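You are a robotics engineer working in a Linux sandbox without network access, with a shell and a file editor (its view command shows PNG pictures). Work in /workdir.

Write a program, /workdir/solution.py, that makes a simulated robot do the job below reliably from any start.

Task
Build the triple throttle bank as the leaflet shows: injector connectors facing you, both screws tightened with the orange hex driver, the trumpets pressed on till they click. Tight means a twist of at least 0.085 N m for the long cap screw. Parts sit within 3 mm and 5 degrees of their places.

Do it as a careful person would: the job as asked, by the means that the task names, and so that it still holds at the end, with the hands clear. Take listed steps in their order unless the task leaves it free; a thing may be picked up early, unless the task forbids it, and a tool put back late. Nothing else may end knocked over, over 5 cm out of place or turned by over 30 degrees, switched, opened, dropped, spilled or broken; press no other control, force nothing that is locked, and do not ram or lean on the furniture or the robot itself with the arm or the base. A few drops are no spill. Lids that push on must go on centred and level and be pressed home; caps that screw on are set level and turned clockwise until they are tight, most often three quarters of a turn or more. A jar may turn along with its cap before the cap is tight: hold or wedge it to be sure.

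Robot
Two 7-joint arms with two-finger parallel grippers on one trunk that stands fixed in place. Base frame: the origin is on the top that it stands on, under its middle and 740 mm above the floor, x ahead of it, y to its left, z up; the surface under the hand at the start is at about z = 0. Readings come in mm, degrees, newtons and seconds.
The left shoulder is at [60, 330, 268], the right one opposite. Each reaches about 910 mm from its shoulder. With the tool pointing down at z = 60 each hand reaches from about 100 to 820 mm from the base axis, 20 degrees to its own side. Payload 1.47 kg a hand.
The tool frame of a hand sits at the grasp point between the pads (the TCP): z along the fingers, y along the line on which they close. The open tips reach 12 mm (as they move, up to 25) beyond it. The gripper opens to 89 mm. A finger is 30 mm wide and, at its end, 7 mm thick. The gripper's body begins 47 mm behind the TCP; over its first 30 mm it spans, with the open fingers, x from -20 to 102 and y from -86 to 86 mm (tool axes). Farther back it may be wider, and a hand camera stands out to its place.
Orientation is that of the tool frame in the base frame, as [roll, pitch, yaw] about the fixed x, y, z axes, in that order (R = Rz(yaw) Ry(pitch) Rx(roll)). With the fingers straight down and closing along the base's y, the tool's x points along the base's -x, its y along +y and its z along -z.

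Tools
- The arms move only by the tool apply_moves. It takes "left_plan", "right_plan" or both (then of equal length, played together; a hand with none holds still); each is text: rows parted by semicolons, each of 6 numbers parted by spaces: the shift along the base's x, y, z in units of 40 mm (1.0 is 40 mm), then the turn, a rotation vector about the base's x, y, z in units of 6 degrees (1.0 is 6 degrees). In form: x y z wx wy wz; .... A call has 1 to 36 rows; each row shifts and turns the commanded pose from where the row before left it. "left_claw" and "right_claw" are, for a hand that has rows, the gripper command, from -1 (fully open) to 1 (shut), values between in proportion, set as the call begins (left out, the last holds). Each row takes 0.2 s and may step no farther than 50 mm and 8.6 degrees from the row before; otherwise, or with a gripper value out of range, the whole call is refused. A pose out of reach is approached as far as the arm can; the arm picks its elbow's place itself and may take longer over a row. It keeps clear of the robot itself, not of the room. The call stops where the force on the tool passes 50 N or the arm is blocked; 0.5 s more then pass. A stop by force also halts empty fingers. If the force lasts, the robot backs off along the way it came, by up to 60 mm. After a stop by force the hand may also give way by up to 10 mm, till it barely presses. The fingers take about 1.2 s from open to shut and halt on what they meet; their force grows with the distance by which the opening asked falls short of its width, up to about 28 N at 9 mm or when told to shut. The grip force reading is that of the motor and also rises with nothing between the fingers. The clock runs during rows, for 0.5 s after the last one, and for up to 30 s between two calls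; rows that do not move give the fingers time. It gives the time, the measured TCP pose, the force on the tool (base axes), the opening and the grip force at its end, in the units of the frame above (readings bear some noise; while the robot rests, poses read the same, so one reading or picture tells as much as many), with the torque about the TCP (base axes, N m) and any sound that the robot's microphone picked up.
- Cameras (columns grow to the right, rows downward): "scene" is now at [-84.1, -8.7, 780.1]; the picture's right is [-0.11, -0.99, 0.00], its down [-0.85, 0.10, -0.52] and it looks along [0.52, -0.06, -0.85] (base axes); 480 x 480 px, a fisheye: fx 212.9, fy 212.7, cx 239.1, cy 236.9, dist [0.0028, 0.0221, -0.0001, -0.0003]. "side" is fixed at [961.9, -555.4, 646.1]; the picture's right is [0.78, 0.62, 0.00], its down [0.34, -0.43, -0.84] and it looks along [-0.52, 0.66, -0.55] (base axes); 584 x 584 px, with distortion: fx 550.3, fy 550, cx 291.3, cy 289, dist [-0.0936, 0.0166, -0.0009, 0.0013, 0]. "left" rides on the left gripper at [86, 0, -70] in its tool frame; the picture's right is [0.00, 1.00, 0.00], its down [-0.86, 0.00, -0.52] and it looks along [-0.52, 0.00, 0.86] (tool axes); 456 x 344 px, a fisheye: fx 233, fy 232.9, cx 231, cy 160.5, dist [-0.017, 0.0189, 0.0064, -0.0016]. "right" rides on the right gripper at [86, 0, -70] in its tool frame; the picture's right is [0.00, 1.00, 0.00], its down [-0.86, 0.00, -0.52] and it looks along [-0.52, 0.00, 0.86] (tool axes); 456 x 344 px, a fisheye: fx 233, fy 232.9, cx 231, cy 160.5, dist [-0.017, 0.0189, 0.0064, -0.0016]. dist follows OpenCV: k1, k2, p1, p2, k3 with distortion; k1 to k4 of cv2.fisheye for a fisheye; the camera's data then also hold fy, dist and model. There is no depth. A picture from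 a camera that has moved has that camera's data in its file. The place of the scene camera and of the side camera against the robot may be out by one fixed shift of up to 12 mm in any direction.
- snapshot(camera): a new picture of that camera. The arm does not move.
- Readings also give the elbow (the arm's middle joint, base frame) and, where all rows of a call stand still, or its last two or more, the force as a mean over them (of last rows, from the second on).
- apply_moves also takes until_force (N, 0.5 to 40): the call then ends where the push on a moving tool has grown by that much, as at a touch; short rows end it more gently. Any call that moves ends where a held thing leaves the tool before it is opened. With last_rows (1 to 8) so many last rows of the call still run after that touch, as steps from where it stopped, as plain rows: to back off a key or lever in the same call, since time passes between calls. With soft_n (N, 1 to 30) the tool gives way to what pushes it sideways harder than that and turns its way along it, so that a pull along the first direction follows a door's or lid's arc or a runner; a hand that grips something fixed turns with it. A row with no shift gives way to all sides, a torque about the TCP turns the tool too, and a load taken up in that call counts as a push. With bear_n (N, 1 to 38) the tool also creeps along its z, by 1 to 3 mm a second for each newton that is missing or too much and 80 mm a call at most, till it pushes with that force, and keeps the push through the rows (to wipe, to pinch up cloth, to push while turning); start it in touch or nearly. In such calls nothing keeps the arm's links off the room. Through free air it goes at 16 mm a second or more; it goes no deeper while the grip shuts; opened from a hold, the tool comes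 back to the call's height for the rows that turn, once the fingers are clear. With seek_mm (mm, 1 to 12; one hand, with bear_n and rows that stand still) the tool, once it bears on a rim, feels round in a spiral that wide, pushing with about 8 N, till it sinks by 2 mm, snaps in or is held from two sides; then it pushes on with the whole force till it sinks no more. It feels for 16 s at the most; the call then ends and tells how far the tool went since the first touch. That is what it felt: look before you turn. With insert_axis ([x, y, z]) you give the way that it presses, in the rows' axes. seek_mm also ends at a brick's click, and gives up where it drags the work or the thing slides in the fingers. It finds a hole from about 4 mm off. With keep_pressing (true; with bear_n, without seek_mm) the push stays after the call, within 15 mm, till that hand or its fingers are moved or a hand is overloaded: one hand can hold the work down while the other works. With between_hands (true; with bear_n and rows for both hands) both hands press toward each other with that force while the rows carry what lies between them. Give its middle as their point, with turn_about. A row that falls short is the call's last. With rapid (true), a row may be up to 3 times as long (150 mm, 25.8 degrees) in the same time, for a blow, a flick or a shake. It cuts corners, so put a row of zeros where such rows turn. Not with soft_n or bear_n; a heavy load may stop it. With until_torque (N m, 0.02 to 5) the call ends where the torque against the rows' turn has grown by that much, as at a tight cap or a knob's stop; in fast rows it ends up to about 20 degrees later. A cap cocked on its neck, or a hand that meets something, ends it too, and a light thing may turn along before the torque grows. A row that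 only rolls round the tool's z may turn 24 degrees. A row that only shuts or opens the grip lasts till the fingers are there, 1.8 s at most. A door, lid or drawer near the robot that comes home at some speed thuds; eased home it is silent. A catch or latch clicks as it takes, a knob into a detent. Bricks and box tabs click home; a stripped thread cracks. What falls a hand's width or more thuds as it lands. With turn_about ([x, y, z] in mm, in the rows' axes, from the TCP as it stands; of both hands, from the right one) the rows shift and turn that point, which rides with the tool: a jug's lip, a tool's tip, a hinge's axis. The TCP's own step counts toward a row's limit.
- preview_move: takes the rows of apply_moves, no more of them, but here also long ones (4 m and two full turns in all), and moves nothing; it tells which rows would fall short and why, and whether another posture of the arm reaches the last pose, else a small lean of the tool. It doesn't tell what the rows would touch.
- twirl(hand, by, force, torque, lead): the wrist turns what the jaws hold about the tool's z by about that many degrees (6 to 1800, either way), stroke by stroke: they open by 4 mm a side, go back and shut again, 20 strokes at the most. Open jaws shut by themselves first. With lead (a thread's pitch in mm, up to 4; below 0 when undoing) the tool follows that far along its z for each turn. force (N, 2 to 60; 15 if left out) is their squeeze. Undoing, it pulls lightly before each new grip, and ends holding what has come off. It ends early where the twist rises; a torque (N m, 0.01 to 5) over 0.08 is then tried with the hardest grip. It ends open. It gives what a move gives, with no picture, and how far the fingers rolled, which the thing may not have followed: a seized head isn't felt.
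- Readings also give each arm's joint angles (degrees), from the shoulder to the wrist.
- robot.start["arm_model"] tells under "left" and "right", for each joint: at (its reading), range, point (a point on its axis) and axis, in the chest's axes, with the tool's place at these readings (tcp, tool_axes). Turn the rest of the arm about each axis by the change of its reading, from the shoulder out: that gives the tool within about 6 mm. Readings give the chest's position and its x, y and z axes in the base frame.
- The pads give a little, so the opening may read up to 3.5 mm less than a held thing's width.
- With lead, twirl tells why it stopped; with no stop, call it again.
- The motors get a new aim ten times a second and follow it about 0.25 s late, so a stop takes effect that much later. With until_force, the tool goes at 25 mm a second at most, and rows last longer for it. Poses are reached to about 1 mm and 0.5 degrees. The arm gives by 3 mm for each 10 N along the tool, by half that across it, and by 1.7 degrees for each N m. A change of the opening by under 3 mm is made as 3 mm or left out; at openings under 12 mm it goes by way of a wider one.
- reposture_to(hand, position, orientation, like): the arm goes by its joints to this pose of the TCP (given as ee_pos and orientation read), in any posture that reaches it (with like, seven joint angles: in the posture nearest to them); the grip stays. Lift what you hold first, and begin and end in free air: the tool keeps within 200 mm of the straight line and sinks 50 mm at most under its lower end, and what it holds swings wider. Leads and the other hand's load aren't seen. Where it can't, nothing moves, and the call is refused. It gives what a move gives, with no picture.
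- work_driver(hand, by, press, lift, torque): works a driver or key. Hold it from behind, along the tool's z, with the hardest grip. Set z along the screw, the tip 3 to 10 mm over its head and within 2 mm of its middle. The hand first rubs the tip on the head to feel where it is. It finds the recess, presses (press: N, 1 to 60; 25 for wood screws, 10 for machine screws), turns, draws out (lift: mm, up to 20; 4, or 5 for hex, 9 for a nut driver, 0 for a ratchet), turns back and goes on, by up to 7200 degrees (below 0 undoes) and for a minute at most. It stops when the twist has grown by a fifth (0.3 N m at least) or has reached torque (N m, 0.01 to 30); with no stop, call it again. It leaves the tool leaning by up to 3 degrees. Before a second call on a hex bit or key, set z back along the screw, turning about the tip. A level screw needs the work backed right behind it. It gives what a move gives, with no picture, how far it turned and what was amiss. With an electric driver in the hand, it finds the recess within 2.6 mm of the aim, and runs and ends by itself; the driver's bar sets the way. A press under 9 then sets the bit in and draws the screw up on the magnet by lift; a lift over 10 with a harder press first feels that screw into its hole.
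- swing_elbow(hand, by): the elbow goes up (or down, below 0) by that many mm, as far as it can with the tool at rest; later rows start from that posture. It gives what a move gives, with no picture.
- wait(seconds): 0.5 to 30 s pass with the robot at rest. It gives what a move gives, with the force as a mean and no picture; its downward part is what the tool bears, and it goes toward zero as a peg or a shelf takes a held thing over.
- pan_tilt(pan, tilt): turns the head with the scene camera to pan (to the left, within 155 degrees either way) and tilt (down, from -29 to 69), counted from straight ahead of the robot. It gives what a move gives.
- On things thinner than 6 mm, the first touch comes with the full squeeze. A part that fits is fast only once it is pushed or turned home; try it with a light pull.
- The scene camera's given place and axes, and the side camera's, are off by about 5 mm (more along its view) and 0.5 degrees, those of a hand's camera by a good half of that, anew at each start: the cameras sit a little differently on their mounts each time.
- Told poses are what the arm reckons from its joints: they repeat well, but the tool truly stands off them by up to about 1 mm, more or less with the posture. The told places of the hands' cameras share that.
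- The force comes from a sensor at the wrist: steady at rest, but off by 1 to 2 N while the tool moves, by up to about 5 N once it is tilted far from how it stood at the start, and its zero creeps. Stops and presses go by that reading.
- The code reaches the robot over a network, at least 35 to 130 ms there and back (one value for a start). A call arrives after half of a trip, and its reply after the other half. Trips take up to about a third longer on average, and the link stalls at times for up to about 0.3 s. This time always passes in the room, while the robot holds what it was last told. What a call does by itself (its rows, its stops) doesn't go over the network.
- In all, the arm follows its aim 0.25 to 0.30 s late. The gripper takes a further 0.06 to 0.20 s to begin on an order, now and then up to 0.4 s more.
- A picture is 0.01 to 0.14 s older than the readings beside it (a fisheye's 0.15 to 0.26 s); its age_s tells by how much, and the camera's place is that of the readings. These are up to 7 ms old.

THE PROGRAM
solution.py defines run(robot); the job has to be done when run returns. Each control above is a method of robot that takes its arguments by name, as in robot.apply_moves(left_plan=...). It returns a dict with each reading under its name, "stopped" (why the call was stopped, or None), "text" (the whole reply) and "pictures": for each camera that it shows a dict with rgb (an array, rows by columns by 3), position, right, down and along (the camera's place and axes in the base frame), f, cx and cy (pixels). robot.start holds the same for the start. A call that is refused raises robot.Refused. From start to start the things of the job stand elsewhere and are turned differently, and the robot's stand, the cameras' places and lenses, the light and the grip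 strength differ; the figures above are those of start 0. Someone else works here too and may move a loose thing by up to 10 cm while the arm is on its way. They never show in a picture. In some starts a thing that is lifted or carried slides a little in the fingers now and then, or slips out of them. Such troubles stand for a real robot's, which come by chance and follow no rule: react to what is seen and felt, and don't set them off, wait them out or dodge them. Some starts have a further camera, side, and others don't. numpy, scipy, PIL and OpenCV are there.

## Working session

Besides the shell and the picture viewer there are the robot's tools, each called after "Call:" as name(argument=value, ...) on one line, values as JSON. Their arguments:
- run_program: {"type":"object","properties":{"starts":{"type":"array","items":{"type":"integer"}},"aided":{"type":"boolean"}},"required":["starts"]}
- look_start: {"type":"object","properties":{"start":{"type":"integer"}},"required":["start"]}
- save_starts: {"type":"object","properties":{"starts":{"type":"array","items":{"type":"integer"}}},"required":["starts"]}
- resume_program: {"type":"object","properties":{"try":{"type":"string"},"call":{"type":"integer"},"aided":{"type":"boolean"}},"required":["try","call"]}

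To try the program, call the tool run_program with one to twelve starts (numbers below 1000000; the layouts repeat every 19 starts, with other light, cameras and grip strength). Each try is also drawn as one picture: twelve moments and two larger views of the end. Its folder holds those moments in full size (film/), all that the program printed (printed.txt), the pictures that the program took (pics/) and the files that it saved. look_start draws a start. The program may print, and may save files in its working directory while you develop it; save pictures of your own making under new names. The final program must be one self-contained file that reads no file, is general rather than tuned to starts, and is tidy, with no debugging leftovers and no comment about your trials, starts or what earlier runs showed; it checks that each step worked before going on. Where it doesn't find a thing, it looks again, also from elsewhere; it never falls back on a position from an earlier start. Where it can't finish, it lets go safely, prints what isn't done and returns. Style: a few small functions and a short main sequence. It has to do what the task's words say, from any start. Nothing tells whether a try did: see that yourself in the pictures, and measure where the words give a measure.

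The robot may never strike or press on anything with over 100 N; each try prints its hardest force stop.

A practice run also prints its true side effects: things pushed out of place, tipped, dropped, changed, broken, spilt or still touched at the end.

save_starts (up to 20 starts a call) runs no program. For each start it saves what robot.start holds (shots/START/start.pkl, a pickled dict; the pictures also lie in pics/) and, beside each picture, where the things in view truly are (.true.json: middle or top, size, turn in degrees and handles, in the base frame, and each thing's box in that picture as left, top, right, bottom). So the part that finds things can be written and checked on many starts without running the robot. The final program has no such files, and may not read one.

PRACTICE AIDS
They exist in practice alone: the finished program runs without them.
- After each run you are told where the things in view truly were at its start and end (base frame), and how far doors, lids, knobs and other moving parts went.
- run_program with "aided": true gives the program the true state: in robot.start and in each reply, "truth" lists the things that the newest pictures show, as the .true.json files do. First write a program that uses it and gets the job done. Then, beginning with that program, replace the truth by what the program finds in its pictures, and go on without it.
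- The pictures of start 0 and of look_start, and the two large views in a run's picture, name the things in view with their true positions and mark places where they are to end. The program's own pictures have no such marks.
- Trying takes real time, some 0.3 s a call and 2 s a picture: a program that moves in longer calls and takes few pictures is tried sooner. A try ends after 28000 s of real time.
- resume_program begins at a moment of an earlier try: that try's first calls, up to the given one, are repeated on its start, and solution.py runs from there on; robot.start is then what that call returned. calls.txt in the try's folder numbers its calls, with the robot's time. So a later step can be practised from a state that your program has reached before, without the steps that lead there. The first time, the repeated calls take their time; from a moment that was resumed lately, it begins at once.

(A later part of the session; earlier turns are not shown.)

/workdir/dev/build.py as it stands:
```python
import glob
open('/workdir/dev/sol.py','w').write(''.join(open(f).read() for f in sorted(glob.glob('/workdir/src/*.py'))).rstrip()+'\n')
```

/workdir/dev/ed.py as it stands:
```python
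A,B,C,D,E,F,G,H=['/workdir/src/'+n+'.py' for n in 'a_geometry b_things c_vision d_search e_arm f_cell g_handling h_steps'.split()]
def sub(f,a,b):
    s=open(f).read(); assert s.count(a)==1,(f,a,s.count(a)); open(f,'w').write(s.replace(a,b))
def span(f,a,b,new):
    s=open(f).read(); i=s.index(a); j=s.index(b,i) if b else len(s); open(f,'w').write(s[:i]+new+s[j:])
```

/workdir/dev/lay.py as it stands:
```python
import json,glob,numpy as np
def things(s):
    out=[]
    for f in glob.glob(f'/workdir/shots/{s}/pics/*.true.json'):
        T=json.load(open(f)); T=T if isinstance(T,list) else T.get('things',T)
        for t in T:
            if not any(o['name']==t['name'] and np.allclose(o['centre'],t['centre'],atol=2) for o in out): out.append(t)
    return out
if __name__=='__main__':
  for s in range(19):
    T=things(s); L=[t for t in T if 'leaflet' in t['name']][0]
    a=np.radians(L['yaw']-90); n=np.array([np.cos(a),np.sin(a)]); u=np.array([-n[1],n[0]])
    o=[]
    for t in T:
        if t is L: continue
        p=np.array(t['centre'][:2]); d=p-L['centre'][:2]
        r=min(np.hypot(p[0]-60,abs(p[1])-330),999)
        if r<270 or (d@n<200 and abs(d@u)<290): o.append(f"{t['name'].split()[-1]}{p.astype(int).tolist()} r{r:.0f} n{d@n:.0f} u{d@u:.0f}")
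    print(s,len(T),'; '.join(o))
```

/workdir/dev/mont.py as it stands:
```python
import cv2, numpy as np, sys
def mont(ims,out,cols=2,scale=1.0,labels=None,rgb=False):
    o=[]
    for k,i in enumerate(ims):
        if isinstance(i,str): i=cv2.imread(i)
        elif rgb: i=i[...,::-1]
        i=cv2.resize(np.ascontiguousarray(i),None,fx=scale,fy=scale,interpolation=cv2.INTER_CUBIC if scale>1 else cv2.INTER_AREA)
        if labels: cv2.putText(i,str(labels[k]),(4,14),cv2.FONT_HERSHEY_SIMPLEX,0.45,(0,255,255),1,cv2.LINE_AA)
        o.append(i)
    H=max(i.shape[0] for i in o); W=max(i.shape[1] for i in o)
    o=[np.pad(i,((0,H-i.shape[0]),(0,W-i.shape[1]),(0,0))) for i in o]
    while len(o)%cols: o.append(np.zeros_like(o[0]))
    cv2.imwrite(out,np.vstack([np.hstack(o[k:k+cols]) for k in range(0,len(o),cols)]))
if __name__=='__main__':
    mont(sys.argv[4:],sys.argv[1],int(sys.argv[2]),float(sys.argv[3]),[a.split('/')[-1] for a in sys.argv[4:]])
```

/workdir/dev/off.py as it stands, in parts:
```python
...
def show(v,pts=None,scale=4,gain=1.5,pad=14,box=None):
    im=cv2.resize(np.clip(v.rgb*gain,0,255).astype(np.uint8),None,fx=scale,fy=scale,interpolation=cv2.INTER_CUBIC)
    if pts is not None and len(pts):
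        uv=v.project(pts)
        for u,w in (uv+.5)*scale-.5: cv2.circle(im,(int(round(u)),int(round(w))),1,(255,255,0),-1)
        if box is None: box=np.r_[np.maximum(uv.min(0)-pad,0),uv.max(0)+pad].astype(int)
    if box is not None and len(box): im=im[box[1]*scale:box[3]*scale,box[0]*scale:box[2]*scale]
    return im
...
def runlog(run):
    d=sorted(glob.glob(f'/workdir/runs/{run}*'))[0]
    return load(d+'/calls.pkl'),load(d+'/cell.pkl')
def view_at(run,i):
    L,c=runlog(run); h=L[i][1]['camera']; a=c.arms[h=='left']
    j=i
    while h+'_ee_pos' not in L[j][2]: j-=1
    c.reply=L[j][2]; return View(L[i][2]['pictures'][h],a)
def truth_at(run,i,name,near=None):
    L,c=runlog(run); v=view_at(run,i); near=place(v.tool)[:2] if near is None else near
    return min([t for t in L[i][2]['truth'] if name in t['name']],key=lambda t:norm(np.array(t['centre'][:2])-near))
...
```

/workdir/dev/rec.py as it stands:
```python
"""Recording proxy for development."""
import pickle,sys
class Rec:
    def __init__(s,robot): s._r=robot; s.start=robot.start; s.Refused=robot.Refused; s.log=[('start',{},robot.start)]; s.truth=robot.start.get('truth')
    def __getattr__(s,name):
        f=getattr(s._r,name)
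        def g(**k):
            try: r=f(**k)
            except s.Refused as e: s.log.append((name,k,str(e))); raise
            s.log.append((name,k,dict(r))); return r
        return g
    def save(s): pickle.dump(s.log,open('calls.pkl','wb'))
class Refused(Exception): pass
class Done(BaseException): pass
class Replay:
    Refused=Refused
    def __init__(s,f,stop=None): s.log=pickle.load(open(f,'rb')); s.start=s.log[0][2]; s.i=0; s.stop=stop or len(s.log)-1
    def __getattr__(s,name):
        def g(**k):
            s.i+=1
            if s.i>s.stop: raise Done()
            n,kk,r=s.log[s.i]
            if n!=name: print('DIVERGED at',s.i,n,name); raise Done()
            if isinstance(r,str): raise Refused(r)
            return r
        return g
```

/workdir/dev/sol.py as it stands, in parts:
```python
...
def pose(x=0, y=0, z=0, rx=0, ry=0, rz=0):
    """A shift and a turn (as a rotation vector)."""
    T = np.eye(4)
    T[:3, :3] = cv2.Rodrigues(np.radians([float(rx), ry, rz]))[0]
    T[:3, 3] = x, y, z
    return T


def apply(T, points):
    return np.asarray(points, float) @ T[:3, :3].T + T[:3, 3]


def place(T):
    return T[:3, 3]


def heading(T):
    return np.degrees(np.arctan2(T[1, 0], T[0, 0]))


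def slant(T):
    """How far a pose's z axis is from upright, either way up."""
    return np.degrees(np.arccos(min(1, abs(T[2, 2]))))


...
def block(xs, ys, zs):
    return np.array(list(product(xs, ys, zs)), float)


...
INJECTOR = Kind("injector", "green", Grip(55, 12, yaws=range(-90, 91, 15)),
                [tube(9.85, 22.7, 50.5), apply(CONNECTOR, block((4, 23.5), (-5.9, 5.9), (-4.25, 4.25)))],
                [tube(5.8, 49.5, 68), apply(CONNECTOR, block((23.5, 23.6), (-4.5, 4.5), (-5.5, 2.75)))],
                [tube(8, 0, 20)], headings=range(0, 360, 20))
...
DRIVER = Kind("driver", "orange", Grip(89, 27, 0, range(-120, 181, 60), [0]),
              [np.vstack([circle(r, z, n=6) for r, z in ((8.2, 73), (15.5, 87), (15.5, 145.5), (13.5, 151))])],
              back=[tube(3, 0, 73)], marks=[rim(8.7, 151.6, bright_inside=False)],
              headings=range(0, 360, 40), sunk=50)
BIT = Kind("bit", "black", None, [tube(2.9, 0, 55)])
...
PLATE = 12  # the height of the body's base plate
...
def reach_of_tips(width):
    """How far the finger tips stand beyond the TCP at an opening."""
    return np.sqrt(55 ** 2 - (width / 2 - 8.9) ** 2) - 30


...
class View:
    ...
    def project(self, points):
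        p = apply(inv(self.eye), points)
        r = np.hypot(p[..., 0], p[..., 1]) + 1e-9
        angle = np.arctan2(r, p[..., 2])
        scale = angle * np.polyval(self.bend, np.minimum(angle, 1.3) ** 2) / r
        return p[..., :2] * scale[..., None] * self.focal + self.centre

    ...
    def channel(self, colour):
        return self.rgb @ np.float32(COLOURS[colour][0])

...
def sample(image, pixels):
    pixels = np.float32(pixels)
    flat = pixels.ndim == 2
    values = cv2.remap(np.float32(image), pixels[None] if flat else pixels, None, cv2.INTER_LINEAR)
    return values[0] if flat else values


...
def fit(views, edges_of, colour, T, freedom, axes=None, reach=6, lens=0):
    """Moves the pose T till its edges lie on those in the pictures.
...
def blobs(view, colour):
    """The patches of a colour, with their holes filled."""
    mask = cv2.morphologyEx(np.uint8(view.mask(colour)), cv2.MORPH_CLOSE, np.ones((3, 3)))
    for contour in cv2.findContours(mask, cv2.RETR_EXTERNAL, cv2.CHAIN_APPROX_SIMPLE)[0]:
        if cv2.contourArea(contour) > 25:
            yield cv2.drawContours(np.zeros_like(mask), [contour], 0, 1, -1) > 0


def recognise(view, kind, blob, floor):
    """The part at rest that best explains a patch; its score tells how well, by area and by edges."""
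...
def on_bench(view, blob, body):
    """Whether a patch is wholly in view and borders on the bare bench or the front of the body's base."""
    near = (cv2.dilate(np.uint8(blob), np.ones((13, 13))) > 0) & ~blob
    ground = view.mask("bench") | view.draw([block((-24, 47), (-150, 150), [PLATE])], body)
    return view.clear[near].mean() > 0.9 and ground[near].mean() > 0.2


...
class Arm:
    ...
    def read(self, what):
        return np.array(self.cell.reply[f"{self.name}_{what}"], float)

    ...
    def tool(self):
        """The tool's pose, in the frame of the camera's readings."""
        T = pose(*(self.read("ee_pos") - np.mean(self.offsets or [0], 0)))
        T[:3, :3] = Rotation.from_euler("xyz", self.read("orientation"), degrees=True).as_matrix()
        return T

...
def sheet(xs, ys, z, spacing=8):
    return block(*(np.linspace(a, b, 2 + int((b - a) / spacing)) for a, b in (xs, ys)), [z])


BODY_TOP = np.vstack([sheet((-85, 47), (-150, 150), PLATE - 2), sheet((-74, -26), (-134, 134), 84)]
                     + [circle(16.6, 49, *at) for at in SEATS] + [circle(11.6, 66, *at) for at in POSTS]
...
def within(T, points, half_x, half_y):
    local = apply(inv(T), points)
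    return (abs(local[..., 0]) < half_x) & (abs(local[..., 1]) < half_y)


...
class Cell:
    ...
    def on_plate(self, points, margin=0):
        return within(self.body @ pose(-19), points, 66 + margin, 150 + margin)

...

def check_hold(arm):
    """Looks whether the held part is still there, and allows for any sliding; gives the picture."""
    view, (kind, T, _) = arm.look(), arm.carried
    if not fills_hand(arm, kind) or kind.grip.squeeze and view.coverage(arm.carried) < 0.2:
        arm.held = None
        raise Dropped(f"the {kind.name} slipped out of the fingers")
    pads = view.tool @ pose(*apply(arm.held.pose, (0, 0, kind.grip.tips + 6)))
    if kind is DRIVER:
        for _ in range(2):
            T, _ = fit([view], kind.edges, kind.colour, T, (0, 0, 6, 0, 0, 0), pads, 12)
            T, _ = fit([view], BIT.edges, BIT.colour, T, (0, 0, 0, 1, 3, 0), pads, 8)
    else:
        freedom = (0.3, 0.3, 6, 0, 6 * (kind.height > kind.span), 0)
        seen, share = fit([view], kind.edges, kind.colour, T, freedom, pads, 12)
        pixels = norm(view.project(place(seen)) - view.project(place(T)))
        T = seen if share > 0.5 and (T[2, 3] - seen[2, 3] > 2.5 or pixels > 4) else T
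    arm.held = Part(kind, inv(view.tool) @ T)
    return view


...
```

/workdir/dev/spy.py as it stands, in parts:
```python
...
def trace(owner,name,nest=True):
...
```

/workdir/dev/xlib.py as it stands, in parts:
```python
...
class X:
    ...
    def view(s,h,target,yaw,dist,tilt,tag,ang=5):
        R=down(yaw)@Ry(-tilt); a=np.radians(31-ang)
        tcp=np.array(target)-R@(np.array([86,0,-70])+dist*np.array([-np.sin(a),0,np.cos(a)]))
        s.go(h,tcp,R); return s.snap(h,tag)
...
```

```bash
cd /workdir/dev; grep -n "HELD driver\|SLIDE\|feel_in\|let_go\|Trouble" ../runs/050_start37/trace.txt | sed -n '/^13[0-9][0-9]/,/^19[5-9][0-9]/p' | sed 's/  */ /g' | cut -c1-130 | head -80
python3 - <<'E'
from off import *
ims=[]
for i in (871,879,885):
    L,c=runlog('050_start37')
    while L[i][0]!='snapshot': i-=1
    v=view_at('050_start37',i)
    ims.append(show(v,scale=4,gain=1.8,box=[160,60,300,290]))
cv2.imwrite('/workdir/my/t45.png',np.hstack(ims)[...,::-1])
E
```

```text
1325: SLIDE grey [ 0.4 -0. -1.5] tilt 0.5 s0.76
1329:> feel_in left [482.3 116.6 123.9 h0.2] 38.50 5
1332:> let_go left 40
1384: #865 HELD driver err(tool) [-0.7 1.3 -0.3] tilt 0 dyaw 150 w 26.8
1385: SLIDE orange [ 0. -0. -0.9] tilt 0.0 s1.00
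1386: SLIDE black [-0.6 -0.7 -0. ] tilt -0.4 s0.76
1387: SLIDE orange [ 0. -0. 0.2] tilt 0.0 s1.00
1388: SLIDE black [-0.1 -0. -0. ] tilt -0.0 s0.76
1406: #879 HELD driver err(tool) [1.4 1.6 9.8] tilt 4 dyaw 150 w 26.8
1407: SLIDE orange [ 0. -0. 11.8] tilt 0.0 s0.73
1408: SLIDE black [-3.6 -0.3 -0.1] tilt -1.9 s0.61
1409: SLIDE orange [ 0. -0. 1.5] tilt 0.0 s0.63
1410: SLIDE black [-2.2 0. -0.1] tilt -1.2 s0.64
1413:PRINT Trouble: the driver has slid askew in the fingers.
1423: #885 HELD driver err(tool) [ 4.4 1.8 -3.6] tilt 7 dyaw 150 w 26.8
1424: SLIDE orange [ 0. -0. 0.9] tilt 0.0 s0.61
1425: SLIDE black [0.2 0.2 0. ] tilt 0.1 s0.70
1426: SLIDE orange [ 0. -0. -0.1] tilt 0.0 s0.61
1427: SLIDE black [0.3 0. 0. ] tilt 0.2 s0.66
1429: > feel_in left [569.3 427.7 131.0 h-30.2 t3.0] 50 7
1583: ! feel_in the driver does not go in
1586:PRINT Trouble: the driver does not go in.
1594: #1042 HELD driver err(tool) [ 4.4 1.3 -4.5] tilt 6 dyaw 150 w 26.8
1595: SLIDE orange [ 0. -0. 0.4] tilt 0.0 s0.62
1596: SLIDE black [ 2.2 -0.1 0.1] tilt 1.3 s0.61
1597: SLIDE orange [ 0. -0. -0.8] tilt 0.0 s0.69
1598: SLIDE black [0.9 0. 0. ] tilt 0.5 s0.59
1600: > feel_in left [570.2 427.2 130.6 h-30.2 t1.2] 50 7
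1729: ! feel_in the driver does not go in
1732:PRINT Trouble: the driver does not go in.
1740: #1174 HELD driver err(tool) [ 3.2 1. -4.4] tilt 4 dyaw 150 w 26.8
1741: SLIDE orange [ 0. -0. -0.5] tilt 0.0 s0.73
1742: SLIDE black [0.5 0.1 0. ] tilt 0.3 s0.61
1743: SLIDE orange [ 0. -0. -0.4] tilt 0.0 s0.75
1744: SLIDE black [1.5 0.1 0. ] tilt 0.9 s0.63
1746: > feel_in left [570.7 426.8 129.7 h-30.2 t0.4] 50 7
1889: ! feel_in the driver does not go in
1892:PRINT Trouble: the driver does not go in.
1900: #1320 HELD driver err(tool) [ 3.5 1.6 -0.4] tilt 3 dyaw 150 w 26.8
1901: SLIDE orange [0. 0. 2.2] tilt 0.0 s0.52
1902: SLIDE black [ 1.9 0.3 -0. ] tilt 1.1 s0.60
1903: SLIDE orange [ 0. 0. -0.3] tilt 0.0 s0.77
1904: SLIDE black [ 3. 0.1 -0.1] tilt 1.8 s0.75
1906: > feel_in left [572.0 425.9 131.6 h-30.2 t3.0] 50 7
1913: > let_go left 85
1950: #1349 HELD driver err(tool) [-0.8 1.6 -0.3] tilt 0 dyaw 149 w 26.8
```

View /workdir/my/t45.png

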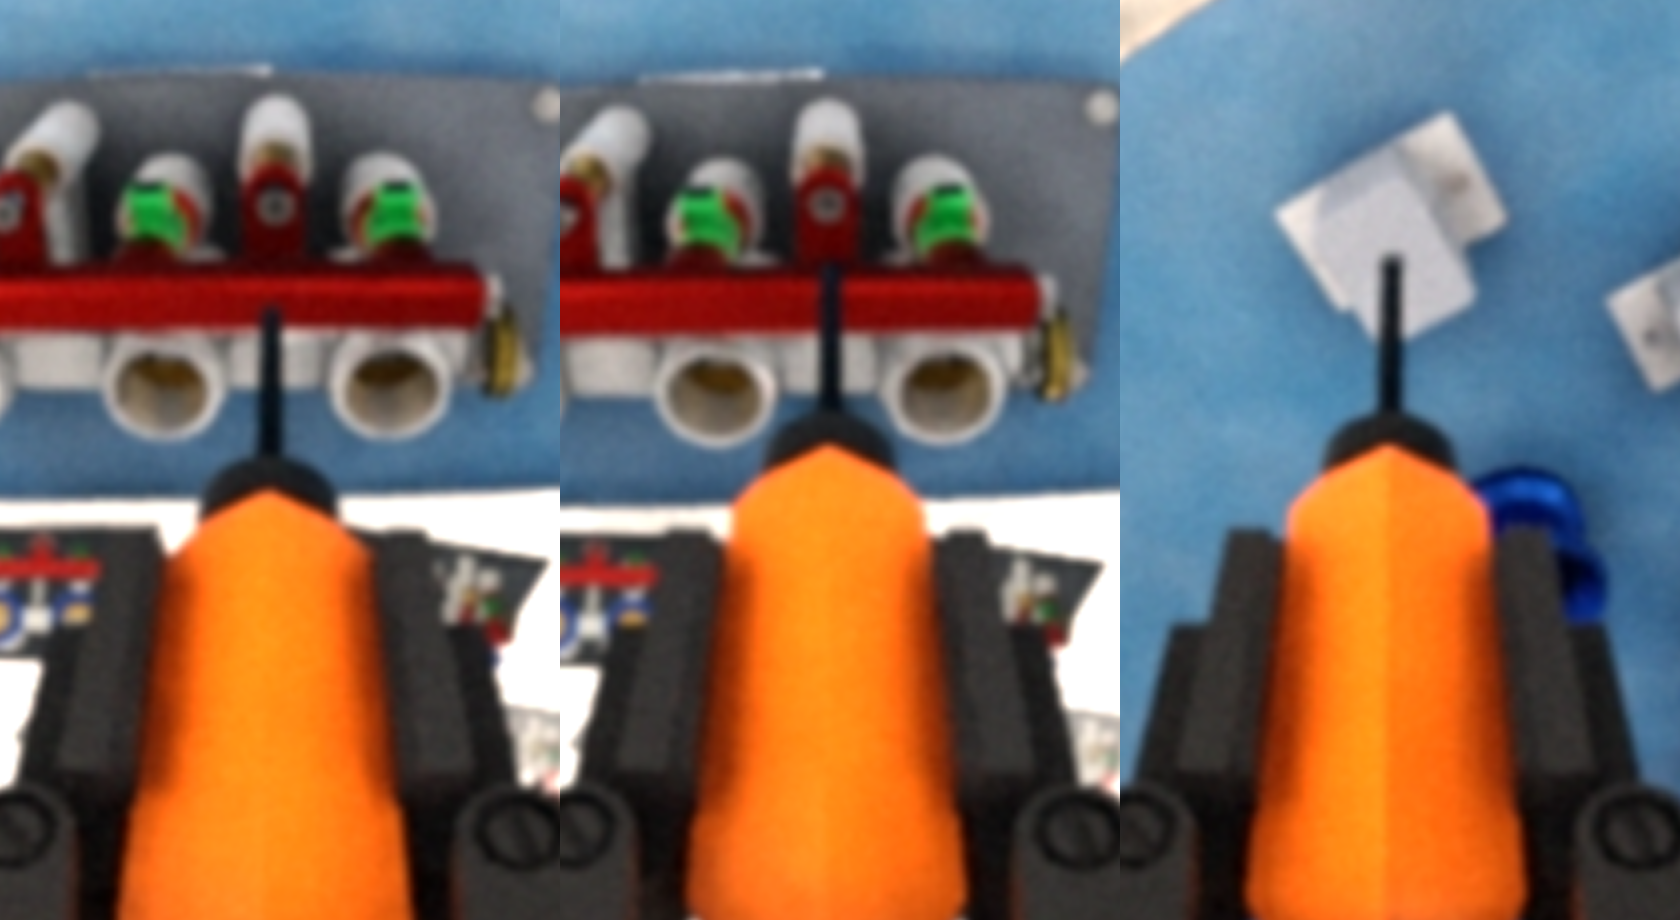

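```bash
cd /workdir/dev; cp -r ../src ../src_050; ls ../runs | tail -40 | tr '\n' ' '; python3 - <<'E'
from off import *
L,c=runlog('050_start37')
print([t for t in L[879][2]['truth'] if 'driver' in t['name']])
print([t for t in L[865][2]['truth'] if 'driver' in t['name']])
E
grep -c "HELD driver" ../runs/0[34]*/trace.txt ../runs/050*/trace.txt | grep -v ":0" | tr '\n' ' '; cat reach.py | head -30
```

```text
035_start12 035_start16 035_start2 035_start7 035_start8 036_start2 036_start7 036_start8 036_start9 037_start10 037_start4 038_start10 038_start4 039_start19 039_start26 040_start4 041_start4 042_start4 043_start4 044_start4 045_start4 046_start4 047_start10 047_start13 047_start4 048_start13 048_start4 048_start6 049_start27 049_start28 049_start29 049_start30 049_start31 049_start32 050_start29 050_start33 050_start34 050_start35 050_start36 050_start37 [{'name': 'large hex driver', 'centre': [478.0, 34.0, 243.0], 'size': [31.0, 27.0, 152.0], 'yaw': 120.0, 'tilt': 4, 'foot_top_z': [166.0, 321.0]}]
[{'name': 'large hex driver', 'centre': [476.0, 35.0, 254.0], 'size': [31.0, 27.0, 152.0], 'yaw': 120.0, 'tilt': 0, 'foot_top_z': [178.0, 330.0]}]
../runs/034_start11/trace.txt:13 ../runs/034_start9/trace.txt:7 ../runs/035_start1/trace.txt:7 ../runs/035_start12/trace.txt:7 ../runs/035_start16/trace.txt:7 ../runs/036_start2/trace.txt:4 ../runs/036_start8/trace.txt:3 ../runs/036_start9/trace.txt:6 ../runs/037_start10/trace.txt:4 ../runs/047_start10/trace.txt:7 ../runs/047_start13/trace.txt:8 ../runs/047_start4/trace.txt:6 ../runs/048_start13/trace.txt:6 ../runs/048_start4/trace.txt:4 ../runs/048_start6/trace.txt:3 ../runs/049_start27/trace.txt:3 ../runs/049_start28/trace.txt:7 ../runs/049_start30/trace.txt:5 ../runs/049_start31/trace.txt:3 ../runs/049_start32/trace.txt:6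 ../runs/050_start29/trace.txt:7 ../runs/050_start33/trace.txt:4 ../runs/050_start35/trace.txt:5 ../runs/050_start36/trace.txt:8 ../runs/050_start37/trace.txt:10 import sys; sys.path.insert(0,'/workdir/dev')
from off import *
import time
K={k.name:k for k in vars(sol).values() if isinstance(k,Kind)}
class R: pass
def part_of(t):
    n=t['name'].split()[-1]
    if n not in K: return None
    T=pose(*t['centre'][:2],4 if K[n].sunk else 0,rz=t['yaw']-90+(30 if n=='driver' else 0))
    return Part(K[n],T@pose(*{'injector':(-7,0),'rail':(-11,-11.5)}.get(n,(0,0))))
def cell_of(s):
    r=R(); r.start=load(f'/workdir/shots/{s}/start.pkl'); c=Cell(r); T=things(s)
    y0=[t for t in T if 'driver' in t['name']][0]['centre'][1]-350
    c.body=pose(450,y0); L=[t for t in T if 'leaflet' in t['name']][0]; c.leaflet=pose(*L['centre'][:2],rz=L['yaw']-90)
    c.fixtures=[Fixture(pose(450+x,y0+y,rz=90),np.array(sz)) for x,y,sz in ((120,350,(64,40)),(39,250,(106,44)),(-64,-299,(172,46)))]
    c.parts=[p for p in map(part_of,T) if p]; c.update_obstacles()
    for a in c.arms: a.body=c.body
    return c
if __name__=='__main__':
  for s in range(19):
    c=cell_of(s); o=[]
    for k in (SEAL,INJECTOR,SPACER,RAIL,SCREW,DRIVER,TRUMPET):
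        for p in [p for p in c.parts if p.kind is k]:
            a=c.arms[int(p.pose[1,3]>0)]
            try:
                T,f=plan_grasp(a,p); T=p.pose@T; c.update_obstacles(without=p); room=a.hand_room(T,k.grip.width+12); c.update_obstacles()
                if not f or room<5: o.append(f'{k.name}{place(p.pose)[:2].astype(int)} h{heading(T):.0f} l{slant(T):.0f} r{room:.0f}')
            except Trouble as e: o.append('!!!'+str(e))
        c.parts=[p for p in c.parts if p.kind is not k or k is DRIVER]; c.update_obstacles()
    print(s,'; '.join(o),flush=True)
```

```bash
cd /workdir/dev; cat > /tmp/e1.py <<'E'
from ed import *
sub(G,'''def check_hold(arm):''','''def tipped_to_bit(view, T, pads):
    """The held driver, tipped between the pads so that it ends where the dark line of its bit does."""
    def ends(T):
        steps = np.arange(-11, 12, 2)
        line = apply(T, block([0], [0], steps))
        left, middle, right = (sample(dark, view.project(line + y * pads[:3, 1])) for y in (-6, 0, 6))
        return np.sign(steps) @ np.clip(middle - np.maximum(left, right), 0, 15)

    dark = view.channel("black")
    T = max((pads @ pose(ry=a) @ inv(pads) @ T for a in sorted(range(-12, 13), key=abs)), key=ends)
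    return fit([view], BIT.edges, BIT.colour, T, (0, 0, 0, 1, 1, 0), pads, 3)[0]


def check_hold(arm):''')
sub(G,'''            T, _ = fit([view], BIT.edges, BIT.colour, T, (0, 0, 0, 1, 3, 0), pads, 8)
''','''            T = tipped_to_bit(view, T, pads)
''')
E
PYTHONPATH=$PYTHONPATH:/workdir/dev python3 /tmp/e1.py 2>&1 || (cp /tmp/e1.py e1.py; python3 e1.py)
cat > drv.py <<'E'
from off import *
import re
for f in sorted(glob.glob('/workdir/runs/0*/trace.txt')):
    run=f.split('/')[-2]
    if run[:3] not in sys.argv[1:]: continue
    out=[]
    for i in map(int,re.findall(r'> check_hold.*\n\s*#(\d+) HELD driver',open(f).read())):
        v=view_at(run,i); t=truth_at(run,i,'driver'); kind=DRIVER
        T0=v.tool@pose(z=reach_of_tips(27)+89,rx=180)
        res=[]
        for new in (0,1):
            T=T0; pads=v.tool@pose(z=reach_of_tips(27)-6)
            for _ in range(2):
                T,_=fit([v],kind.edges,kind.colour,T,(0,0,6,0,0,0),pads,12)
                T=tipped_to_bit(v,T,pads) if new else fit([v],BIT.edges,BIT.colour,T,(0,0,0,1,3,0),pads,8)[0]
            e=(t['centre']-apply(T,(0,0,76)))@v.tool[:3,:3]; H=inv(v.tool)@T
            res.append(f'x{H[0,3]:.1f} z{H[2,3]:.0f} t{slant(T):.0f} ez{e[2]:.0f}')
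        out.append(f'#{i} T{t["tilt"]}: '+' / '.join(res))
    print(run,'\n   '+'\n   '.join(out)) if out else 0
E
python3 drv.py 049 050
```

```text
049_start27 
   #765 T0: x0.0 z114 t0 ez-0 / x4.8 z113 t3 ez1
   #785 T1: x-1.9 z114 t1 ez-0 / x-1.1 z113 t1 ez1
   #810 T1: x-3.7 z113 t1 ez-0 / x-3.6 z113 t1 ez-0
049_start28 
   #583 T0: x-0.1 z115 t0 ez-0 / x1.5 z114 t1 ez0
   #607 T2: x-4.2 z114 t2 ez-1 / x-3.6 z113 t2 ez0
   #619 T1: x-4.0 z114 t1 ez-1 / x-3.9 z114 t1 ez-1
   #628 T0: x-6.1 z114 t1 ez-1 / x-5.0 z114 t1 ez-1
   #631 T1: x-5.5 z114 t1 ez-1 / x12.9 z110 t12 ez3
   #662 T1: x0.2 z113 t1 ez1 / x0.5 z112 t1 ez2
   #685 T1: x-1.0 z113 t1 ez1 / x14.9 z111 t9 ez2
049_start30 
   #795 T0: x-0.1 z113 t0 ez-0 / x3.1 z113 t2 ez0
   #809 T1: x-2.0 z117 t1 ez-0 / x-0.2 z117 t0 ez1
   #824 T1: x-5.0 z120 t2 ez0 / x-1.2 z121 t0 ez-0
   #842 T0: x-5.3 z120 t0 ez-1 / x-4.7 z120 t0 ez-1
   #866 T2: x-9.4 z121 t3 ez-0 / x-1.9 z116 t2 ez6
049_start31 
   #570 T0: x-0.5 z115 t0 ez0 / x2.5 z114 t2 ez1
   #592 T1: x-1.8 z114 t1 ez-0 / x2.3 z113 t2 ez1
   #619 T2: x-4.8 z113 t2 ez-1 / x18.2 z111 t12 ez1
049_start32 
   #757 T0: x-0.7 z113 t1 ez0 / x2.6 z112 t1 ez1
   #778 T1: x-2.7 z115 t1 ez0 / x1.3 z116 t1 ez-0
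   #797 T2: x-7.2 z121 t3 ez0 / x-7.5 z121 t3 ez-0
   #800 T0: x-7.3 z121 t1 ez0 / x12.6 z116 t11 ez5
   #833 T0: x-0.8 z114 t0 ez-1 / x0.1 z113 t0 ez0
   #847 T0: x0.1 z114 t0 ez-0 / x15.7 z109 t10 ez4
050_start29 
   #603 T0: x-0.0 z113 t0 ez-0 / x-0.0 z113 t0 ez-0
   #624 T2: x-4.4 z115 t3 ez0 / x-3.6 z115 t2 ez0
   #637 T0: x-5.9 z125 t1 ez-1 / x-5.0 z125 t0 ez-0
   #641 T1: x-5.5 z125 t0 ez-0 / x13.9 z118 t11 ez6
   #674 T0: x-1.9 z122 t1 ez2 / x-1.7 z122 t1 ez2
   #691 T0: x-2.9 z129 t1 ez4 / x1.3 z127 t2 ez6
   #709 T0: x-3.1 z128 t0 ez5 / x18.1 z120 t12 ez12
050_start33 
   #634 T0: x-0.1 z115 t0 ez-1 / x3.6 z114 t2 ez-0
   #656 T1: x-2.6 z114 t2 ez-1 / x1.4 z112 t1 ez1
   #666 T0: x-3.1 z114 t0 ez-1 / x-2.7 z114 t0 ez-1
   #689 T1: x-4.7 z115 t1 ez-0 / x10.6 z114 t8 ez1
050_start35 
   #684 T0: x0.9 z114 t0 ez-0 / x1.0 z114 t0 ez-0
   #705 T1: x-2.6 z114 t2 ez-0 / x4.5 z112 t2 ez1
   #708 T4: x3.5 z113 t8 ez1 / x6.6 z111 t9 ez2
   #800 T2: x2.9 z115 t2 ez-1 / x3.1 z115 t2 ez-1
   #822 T2: x-0.0 z115 t2 ez-2 / x0.1 z115 t2 ez-2
050_start36 
   #684 T1: x-0.1 z114 t0 ez-1 / x5.2 z113 t3 ez0
   #697 T0: x-0.3 z113 t0 ez-0 / x3.3 z112 t2 ez1
   #710 T1: x-1.0 z120 t1 ez-1 / x-0.8 z120 t0 ez-1
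   #724 T1: x-4.1 z120 t2 ez-1 / x2.0 z119 t2 ez0
   #740 T0: x-5.4 z119 t2 ez-1 / x-3.6 z119 t1 ez-1
   #744 T1: x-3.8 z120 t1 ez-1 / x14.5 z114 t12 ez4
   #772 T0: x-0.6 z114 t1 ez-0 / x5.1 z113 t3 ez1
   #791 T0: x-1.6 z114 t0 ez-0 / x15.6 z109 t10 ez4
050_start37 
   #865 T0: x-0.3 z113 t0 ez1 / x4.4 z112 t2 ez2
   #879 T4: x-6.0 z126 t3 ez-3 / x8.2 z122 t5 ez1
   #885 T7: x0.4 z125 t4 ez-2 / x15.0 z120 t12 ez3
   #1042 T6: x3.3 z125 t4 ez-2 / x15.9 z121 t11 ez1
   #1174 T4: x4.8 z124 t4 ez-1 / x15.7 z119 t9 ez3
   #1320 T3: x5.0 z127 t2 ez-1 / x16.9 z121 t9 ez4
   #1349 T0: x-0.6 z114 t0 ez1 / x-0.4 z114 t0 ez1
   #1362 T0: x-0.7 z113 t0 ez0 / x4.0 z113 t3 ez0
   #1377 T0: x-1.7 z116 t1 ez1 / x2.9 z115 t2 ez2
   #1391 T0: x-2.0 z116 t0 ez1 / x-1.7 z116 t0 ez1
```

```bash
cd /workdir/dev; python3 - <<'E'
from off import *
for run,i in (('049_start28',631),('050_start37',865),('050_start37',885),('050_start37',879)):
    v=view_at(run,i); T=v.tool@pose(z=reach_of_tips(27)+89,rx=180); pads=v.tool@pose(z=reach_of_tips(27)-6)
    dark=v.channel('black'); line=apply(T,block([0],[0],range(30,-60,-4)))
    print(run,i,v.project(line[[0,8,-1]]).round(1).tolist())
    for y in (-6,0,6): print(sample(dark,v.project(line+y*pads[:3,1])).round().astype(int))
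E
```

```text
049_start28 631 [[226.9, 148.5], [227.4, 130.7], [228.1, 109.8]]
[ -52  -50  -70 -109 -113 -112 -113 -113 -113 -111 -113 -116 -117 -116 -117 -119 -118 -119 -120 -119 -118 -118 -116]
[ -11  -11  -16  -18  -20  -22  -58 -102 -109  -76  -27  -18  -48  -99 -117 -117 -116 -118 -118 -118 -118 -118 -117]
[ -54  -62  -87 -108 -114 -112 -111 -109 -112 -114 -114 -116 -116 -116 -116 -116 -115 -115 -115 -115 -115 -116 -116]
050_start37 865 [[227.4, 155.9], [227.7, 137.4], [228.1, 115.2]]
[ -81 -100  -98  -97  -93  -81  -68  -46  -45  -45  -48  -56  -52  -34  -24  -21  -21  -20  -20  -21  -22  -24  -24]
[-10 -12 -11 -12 -13 -15 -15 -16 -24 -36 -46 -55 -51 -34 -23 -20 -19 -21 -22 -22 -22 -27 -36]
[ -77  -93  -91  -92  -94 -103  -76  -44  -43  -44  -49  -58  -52  -34  -22  -20  -21  -22  -21  -21  -22  -22  -25]
050_start37 885 [[227.2, 156.0], [227.5, 137.5], [228.0, 115.2]]
[ -60  -60  -59  -58  -58  -61  -76  -98 -110 -114 -113 -114 -113 -111 -110 -110 -110 -110 -109 -110 -111 -110 -110]
[  -7   -8   -9  -10  -11  -14  -16  -17  -15  -16  -16  -16  -19  -17  -20  -38  -66  -96 -107 -109 -110 -111 -111]
[ -60  -60  -58  -56  -54  -61  -91 -109 -111 -110 -109 -109 -110 -109 -109 -109 -110 -110 -109 -110 -110 -110 -109]
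050_start37 879 [[227.5, 156.1], [227.8, 137.6], [228.1, 115.3]]
[-88 -97 -95 -95 -92 -83 -58 -44 -43 -44 -47 -50 -43 -29 -22 -23 -26 -28 -29 -30 -30 -30 -32]
[ -9  -9 -10 -11 -12 -14 -12 -12 -12 -13 -13 -14 -14 -13 -13 -16 -22 -26 -27 -29 -28 -30 -36]
[-87 -94 -92 -92 -90 -79 -51 -43 -42 -43 -47 -56 -48 -30 -21 -18 -18 -19 -20 -20 -21 -23 -25]
```

```bash
cd /workdir/dev; cat > e1.py <<'E'
from ed import *
span(G,'def tipped_to_bit','def check_hold','''def tipped_to_bit(view, T, pads):
    """The held driver, tipped between the pads so that it ends where the dark line of its bit does."""
    line = apply(T, block([0], [0], range(45, -45, -1)))
    shades = sample(view.channel("grey"), view.project(line + block([0], (-6, 6, -1.5, 0, 1.5), [0])[:, None]
                                                       @ pads[:3, :3].T))
    beside, along = shades[:2].min(0), shades[2:].min(0)
    end = view.project(line[np.argmax(along > (along[:15].mean() + beside) / 2 + 2)])
    T = min((pads @ pose(ry=a) @ inv(pads) @ T for a in range(-9, 10)),
            key=lambda T: norm(view.project(place(T)) - end))
    return fit([view], BIT.edges, BIT.colour, T, (0, 0, 0, 1, 1, 0), pads, 3)[0]


''')
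E
python3 e1.py; python3 drv.py 047 048 049 050
```

```text
047_start10 
   #523 T90: x-2.3 z113 t1 ez-24 / x-28.1 z110 t17 ez-24
   #553 T1: x3.2 z111 t54 ez-3 / x-26.2 z111 t36 ez-5
   #625 T90: x-2.6 z111 t22 ez-33 / x-28.2 z105 t6 ez-31
   #652 T0: x2.0 z114 t53 ez-6 / x-25.8 z113 t36 ez-7
   #687 T2: x-2.7 z113 t2 ez1 / x-2.6 z113 t2 ez1
047_start13 
   #423 T90: x3.1 z120 t10 ez-25 / x-25.6 z118 t27 ez-26
   #454 T1: x-5.1 z118 t49 ez-9 / x-20.4 z112 t40 ez-5
   #536 T90: x0.9 z120 t1 ez-31 / x-31.0 z113 t18 ez-29
   #570 T0: x-0.6 z113 t52 ez-4 / x-19.9 z110 t40 ez-3
   #661 T1: x-1.3 z112 t1 ez2 / x-1.3 z112 t1 ez2
   #815 T1: x-1.6 z112 t1 ez2 / x-1.6 z112 t1 ez2
047_start4 
   #634 T0: x7.7 z112 t57 ez-4 / x-15.9 z112 t42 ez-4
   #998 T90: x18.5 z124 t10 ez-37 / x-29.8 z112 t18 ez-27
   #1030 T0: x-2.8 z114 t50 ez-4 / x-20.5 z113 t40 ez-6
   #1078 T2: x2.9 z114 t2 ez-0 / x3.1 z114 t2 ez-0
048_start13 
   #897 T90: x2.6 z117 t1 ez-29 / x-28.3 z109 t17 ez-24
   #931 T0: x0.2 z109 t52 ez-1 / x-21.1 z106 t39 ez-0
   #1010 T1: x-0.8 z112 t51 ez-4 / x-18.0 z109 t41 ez-2
   #1047 T1: x3.0 z117 t2 ez-3 / x3.1 z117 t2 ez-3
048_start4 
   #619 T90: x-9.1 z114 t6 ez-26 / x-29.7 z110 t18 ez-26
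   #649 T1: x4.8 z113 t55 ez-4 / x-21.0 z114 t39 ez-7
048_start6 
   #725 T1: x-9.8 z113 t46 ez-5 / x-22.8 z110 t38 ez-5
049_start27 
   #765 T0: x0.0 z114 t0 ez-0 / x0.1 z114 t0 ez-0
   #785 T1: x-1.9 z114 t1 ez-0 / x-1.1 z113 t1 ez1
   #810 T1: x-3.7 z113 t1 ez-0 / x-3.7 z113 t1 ez-0
049_start28 
   #583 T0: x-0.1 z115 t0 ez-0 / x1.4 z114 t1 ez0
   #607 T2: x-4.2 z114 t2 ez-1 / x-4.1 z114 t2 ez-1
   #619 T1: x-4.0 z114 t1 ez-1 / x-3.9 z114 t1 ez-1
   #628 T0: x-6.1 z114 t1 ez-1 / x-5.2 z114 t1 ez-1
   #631 T1: x-5.5 z114 t1 ez-1 / x-5.3 z114 t1 ez-1
   #662 T1: x0.2 z113 t1 ez1 / x0.4 z113 t1 ez2
   #685 T1: x-1.0 z113 t1 ez1 / x-0.8 z113 t1 ez1
049_start30 
   #795 T0: x-0.1 z113 t0 ez-0 / x0.2 z113 t0 ez-0
   #809 T1: x-2.0 z117 t1 ez-0 / x-0.4 z117 t0 ez1
   #824 T1: x-5.0 z120 t2 ez0 / x-4.2 z120 t1 ez-0
   #842 T0: x-5.3 z120 t0 ez-1 / x-4.7 z120 t0 ez-1
   #866 T2: x-9.4 z121 t3 ez-0 / x-9.4 z121 t3 ez-0
049_start31 
   #570 T0: x-0.5 z115 t0 ez0 / x2.5 z114 t2 ez1
   #592 T1: x-1.8 z114 t1 ez-0 / x2.3 z113 t2 ez1
   #619 T2: x-4.8 z113 t2 ez-1 / x-4.7 z113 t2 ez-1
049_start32 
   #757 T0: x-0.7 z113 t1 ez0 / x2.6 z113 t1 ez1
   #778 T1: x-2.7 z115 t1 ez0 / x1.2 z116 t1 ez-0
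   #797 T2: x-7.2 z121 t3 ez0 / x-7.5 z121 t3 ez-0
   #800 T0: x-7.3 z121 t1 ez0 / x-7.3 z121 t1 ez0
   #833 T0: x-0.8 z114 t0 ez-1 / x-0.6 z114 t0 ez-1
   #847 T0: x0.1 z114 t0 ez-0 / x0.3 z114 t0 ez-0
050_start29 
   #603 T0: x-0.0 z113 t0 ez-0 / x0.0 z113 t0 ez-0
   #624 T2: x-4.4 z115 t3 ez0 / x-4.1 z115 t3 ez0
   #637 T0: x-5.9 z125 t1 ez-1 / x6.1 z125 t6 ez-1
   #641 T1: x-5.5 z125 t0 ez-0 / x-5.4 z125 t0 ez-0
   #674 T0: x-1.9 z122 t1 ez2 / x-1.7 z122 t1 ez2
   #691 T0: x-2.9 z129 t1 ez4 / x-2.8 z129 t1 ez4
   #709 T0: x-3.1 z128 t0 ez5 / x-3.2 z128 t0 ez5
050_start33 
   #634 T0: x-0.1 z115 t0 ez-1 / x3.6 z114 t2 ez-0
   #656 T1: x-2.6 z114 t2 ez-1 / x1.3 z114 t1 ez-1
   #666 T0: x-3.1 z114 t0 ez-1 / x-2.9 z114 t0 ez-1
   #689 T1: x-4.7 z115 t1 ez-0 / x-4.5 z115 t1 ez-0
050_start35 
   #684 T0: x0.9 z114 t0 ez-0 / x1.0 z114 t0 ez-0
   #705 T1: x-2.6 z114 t2 ez-0 / x-2.3 z114 t2 ez-0
   #708 T4: x3.5 z113 t8 ez1 / x3.9 z113 t8 ez1
   #800 T2: x2.9 z115 t2 ez-1 / x3.1 z115 t2 ez-1
   #822 T2: x-0.0 z115 t2 ez-2 / x0.1 z115 t2 ez-2
050_start36 
   #684 T1: x-0.1 z114 t0 ez-1 / x4.6 z114 t2 ez-1
   #697 T0: x-0.3 z113 t0 ez-0 / x-0.2 z113 t0 ez-0
   #710 T1: x-1.0 z120 t1 ez-1 / x-0.8 z120 t0 ez-1
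   #724 T1: x-4.1 z120 t2 ez-1 / x1.5 z120 t1 ez-1
   #740 T0: x-5.4 z119 t2 ez-1 / x-3.9 z120 t1 ez-1
   #744 T1: x-3.8 z120 t1 ez-1 / x-3.7 z120 t1 ez-1
   #772 T0: x-0.6 z114 t1 ez-0 / x-0.5 z114 t1 ez-0
   #791 T0: x-1.6 z114 t0 ez-0 / x-1.5 z113 t0 ez-0
050_start37 
   #865 T0: x-0.3 z113 t0 ez1 / x-0.0 z113 t0 ez1
   #879 T4: x-6.0 z126 t3 ez-3 / x15.3 z120 t8 ez2
   #885 T7: x0.4 z125 t4 ez-2 / x8.9 z122 t8 ez1
   #1042 T6: x3.3 z125 t4 ez-2 / x11.5 z121 t9 ez1
   #1174 T4: x4.8 z124 t4 ez-1 / x4.9 z123 t4 ez-1
   #1320 T3: x5.0 z127 t2 ez-1 / x5.7 z126 t3 ez0
   #1349 T0: x-0.6 z114 t0 ez1 / x-0.5 z114 t0 ez1
   #1362 T0: x-0.7 z113 t0 ez0 / x-0.5 z113 t0 ez0
   #1377 T0: x-1.7 z116 t1 ez1 / x-1.1 z115 t0 ez2
   #1391 T0: x-2.0 z116 t0 ez1 / x-1.9 z116 t0 ez1
```

```bash
cd /workdir/dev; cat > drv.py <<'E'
from off import *
import re
for f in sorted(glob.glob('/workdir/runs/0*/trace.txt')):
    run=f.split('/')[-2]
    if run[:3] not in sys.argv[1:]: continue
    out=[]
    for i in map(int,re.findall(r'> check_hold.*\n\s*#(\d+) HELD driver',open(f).read())):
        v=view_at(run,i); t=truth_at(run,i,'driver'); kind=DRIVER
        T0=v.tool@pose(z=reach_of_tips(27)+89,rx=180)
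        res=[];xs=[]
        for reach in (8,14,20):
            T=T0; pads=v.tool@pose(z=reach_of_tips(27)-6)
            for _ in range(2):
                T,_=fit([v],kind.edges,kind.colour,T,(0,0,6,0,0,0),pads,12)
                T=fit([v],BIT.edges,BIT.colour,T,(0,0,0,1,3,0),pads,reach)[0]
            e=(t['centre']-apply(T,(0,0,76)))@v.tool[:3,:3]; H=inv(v.tool)@T
            res.append(f'x{H[0,3]:.1f} y{H[1,3]:.1f} t{slant(T):.0f}'); xs.append(H[:2,3])
        if np.ptp(xs,axis=0).max()>1: out.append(f'#{i} {"stand" if v.tool[2,3]<230 else "rail"} T{t["tilt"]}: '+' / '.join(res))
    print(run,'\n   '+'\n   '.join(out)) if out else 0
E
python3 drv.py 049 050
```

```text
049_start27 
   #765 rail T0: x0.0 y0.6 t0 / x-0.0 y0.6 t0 / x-7.8 y0.5 t5
   #785 rail T1: x-1.9 y0.1 t1 / x-2.0 y0.1 t1 / x-7.9 y0.1 t5
049_start28 
   #583 rail T0: x-0.1 y-0.5 t0 / x-0.3 y-0.5 t1 / x-2.8 y-0.6 t2
   #662 rail T1: x0.2 y-0.6 t1 / x-2.1 y-0.6 t1 / x-5.5 y-0.7 t3
049_start30 
   #795 rail T0: x-0.1 y0.1 t0 / x-1.0 y0.1 t1 / x-7.1 y0.2 t4
049_start31 
   #570 rail T0: x-0.5 y0.3 t0 / x-0.4 y0.3 t0 / x-7.7 y0.2 t4
   #592 rail T1: x-1.8 y-0.5 t1 / x-4.0 y-0.6 t2 / x-7.8 y-0.6 t4
049_start32 
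   #757 rail T0: x-0.7 y-0.3 t1 / x-3.4 y-0.4 t2 / x-4.7 y-0.4 t3
   #833 rail T0: x-0.8 y0.1 t0 / x-3.1 y0.1 t2 / x-4.0 y0.1 t2
050_start33 
   #634 rail T0: x-0.1 y0.6 t0 / x-0.8 y0.5 t1 / x-5.5 y0.3 t3
   #656 rail T1: x-2.6 y-0.3 t2 / x-4.1 y-0.3 t2 / x-7.4 y-0.4 t4
   #666 rail T0: x-3.1 y-0.6 t0 / x-6.2 y-0.7 t2 / x-7.6 y-0.7 t3
050_start35 
   #684 rail T0: x0.9 y-0.1 t0 / x0.7 y-0.1 t0 / x-2.3 y-0.2 t2
   #705 rail T1: x-2.6 y-0.5 t2 / x-9.4 y-0.6 t6 / x-9.5 y-0.6 t6
   #708 stand T4: x3.5 y-0.7 t8 / x3.5 y-0.7 t8 / x-3.0 y-0.4 t4
050_start36 
   #684 rail T1: x-0.1 y-0.3 t0 / x-0.1 y-0.3 t0 / x-7.4 y-0.5 t5
   #697 rail T0: x-0.3 y-0.4 t0 / x-0.4 y-0.4 t0 / x-8.5 y-0.7 t5
   #710 rail T1: x-1.0 y-0.1 t1 / x-2.4 y-0.1 t1 / x-2.7 y-0.2 t1
   #724 rail T1: x-4.1 y-0.7 t2 / x-5.2 y-0.7 t2 / x-5.1 y-0.7 t2
   #772 rail T0: x-0.6 y-0.5 t1 / x-7.3 y-0.6 t5 / x-8.2 y-0.7 t5
050_start37 
   #865 rail T0: x-0.3 y-0.3 t0 / x-7.3 y-0.4 t5 / x-9.6 y-0.4 t6
   #885 stand T7: x0.4 y-0.3 t4 / x-1.7 y-0.3 t2 / x-1.7 y-0.3 t3
   #1042 stand T6: x3.3 y-0.3 t4 / x-1.5 y-0.4 t2 / x-2.3 y-0.5 t1
   #1349 rail T0: x-0.6 y0.1 t0 / x-6.6 y-0.0 t4 / x-10.1 y-0.1 t6
   #1362 rail T0: x-0.7 y-0.1 t0 / x-3.2 y-0.2 t2 / x-10.5 y-0.4 t6
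   #1377 rail T0: x-1.7 y0.2 t1 / x-3.3 y0.2 t1 / x-9.7 y-0.0 t5
```

```bash
cd /workdir/dev; cat > e1.py <<'E'
from ed import *
span(G,'def tipped_to_bit','def check_hold','''def tipped_to_bit(view, T, pads):
    """The held driver, tipped between the pads so that it ends where the dark line of its bit does."""
    line = apply(T, block([0], [0], range(45, -45, -1)))
    across = np.outer((-6, 6, -1.5, 0, 1.5), pads[:3, 1])
    shades = sample(view.channel("grey"), view.project(line + across[:, None]))
    beside, along = shades[:2].min(0), shades[2:].min(0)
    end = np.argmax(along > beside / 2 + 12)
    if end > 12 and beside[end - 12:end].min() > 65:  # against a bright ground the end shows from afar
        T = min((pads @ pose(ry=a) @ inv(pads) @ T for a in range(-9, 10)),
                key=lambda T: norm(view.project(place(T)) - view.project(line[end])))
    return fit([view], BIT.edges, BIT.colour, T, (0, 0, 0, 1, 3, 0), pads, 8)[0]


''')
E
python3 e1.py; sed -i 's/for reach in (8,14,20):/for reach in (8,0):/; s/T=fit(\[v\],BIT.edges,BIT.colour,T,(0,0,0,1,3,0),pads,reach)\[0\]/T=fit([v],BIT.edges,BIT.colour,T,(0,0,0,1,3,0),pads,reach)[0] if reach else tipped_to_bit(v,T,pads)/; s/max()>1:/max()>0.5:/' drv.py; python3 drv.py 049 050
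```

```text
050_start37 
   #885 stand T7: x0.4 y-0.3 t4 / x8.8 y-0.1 t8
   #1042 stand T6: x3.3 y-0.3 t4 / x11.4 y-0.3 t9
   #1320 stand T3: x5.0 y0.2 t2 / x5.6 y0.2 t3
```

```bash
cd /workdir/dev; cat > e2.py <<'E'
from ed import *
# base plate
sub(F,'sheet((-85, 47), (-150, 150), PLATE - 2)','sheet((-92, 45), (-154, 150), PLATE - 2)')
sub(F,'within(self.body @ pose(-19), points, 66 + margin, 150 + margin)','within(self.body @ pose(-23.5, -2), points, 68.5 + margin, 152 + margin)')
sub(D,'block((-24, 47), (-150, 150), [PLATE])','block((-24, 45), (-154, 150), [PLATE])')
# injector blobs
sub(C,'''    """The patches of a colour, with their holes filled."""
    mask = cv2.morphologyEx(np.uint8(view.mask(colour)), cv2.MORPH_CLOSE, np.ones((3, 3)))
''','''    """The patches of a colour, with their holes filled; an injector's top may cut its connector off."""
    gap = 11 if colour == INJECTOR.colour else 3
    mask = cv2.morphologyEx(np.uint8(view.mask(colour)), cv2.MORPH_CLOSE, np.ones((gap, gap)))
''')
E
python3 e2.py; python3 - <<'E'
from off import *
import sol
run='050_start37'
for i in (298,330):
    v=view_at(run,i); L,c=runlog(run)
    T=[t for t in L[i][2]['truth'] if 'injector' in t['name']]
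    print(i,[(t['centre'],t['yaw']-90) for t in T])
    for b in blobs(v,'green'):
        qs=[recognise(v,k,b,0) for k in [INJECTOR,*INJECTOR.fallen]]
        print('  ',b.sum(),on_bench(v,b,c.body),[(place(q.pose).round().tolist(),round(heading(q.pose)),round(q.score,2)) for q in qs if q.pose is not None])
E
time python3 recog.py injector 050_start37 050_start36 050_start35 050_start33 050_start29 049_start27 049_start28 049_start30
```

```text
298 [([268.0, -324.0, 34.0], -34.0), ([487.0, -129.0, 34.0], -170.0), ([562.0, -125.0, 34.0], -226.0)]
   471 True [([494.0, -129.0, -0.0], -170, np.float64(0.84)), ([476.0, -131.0, -0.0], 137, np.float64(0.51)), ([476.0, -134.0, 0.0], -126, np.float64(0.51)), ([485.0, -134.0, 0.0], -149, np.float64(0.47))]
   483 True [([567.0, -130.0, 0.0], 133, np.float64(0.81)), ([563.0, -126.0, -0.0], 63, np.float64(0.53)), ([560.0, -127.0, -0.0], -172, np.float64(0.54)), ([566.0, -130.0, 0.0], -37, np.float64(0.65))]
330 [([268.0, -324.0, 34.0], -34.0), ([517.0, -420.0, 34.0], -190.0), ([562.0, -125.0, 34.0], -226.0)]
   268 True [([567.0, -128.0, 0.0], 143, np.float64(0.81)), ([562.0, -98.0, -0.0], -145, np.float64(0.46)), ([563.0, -94.0, -0.0], 127, np.float64(0.49)), ([566.0, -106.0, 0.0], 94, np.float64(0.56))]
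   486 True [([525.0, -422.0, -0.0], 170, np.float64(0.83)), ([507.0, -417.0, 0.0], 129, np.float64(0.53)), ([507.0, -419.0, 0.0], -152, np.float64(0.51)), ([514.0, -418.0, 0.0], 161, np.float64(0.48))]
050_start37 409 injector [0.35, 150.83, 17.11, -0.12]
('injector', False) 111 score pct [0.48, 0.72, 0.82] flips 14 dist [2.0, 5.1, 16.7] margin [-0.05, 0.06, 0.16]
('injector', True) 44 score pct [0.35, 0.75, 0.84] flips 1 dist [1.0, 2.9, 17.1] margin [-0.12, 0.16, 0.27]
real	1m29.867s
user	1m26.634s
sys	0m0.524s
```

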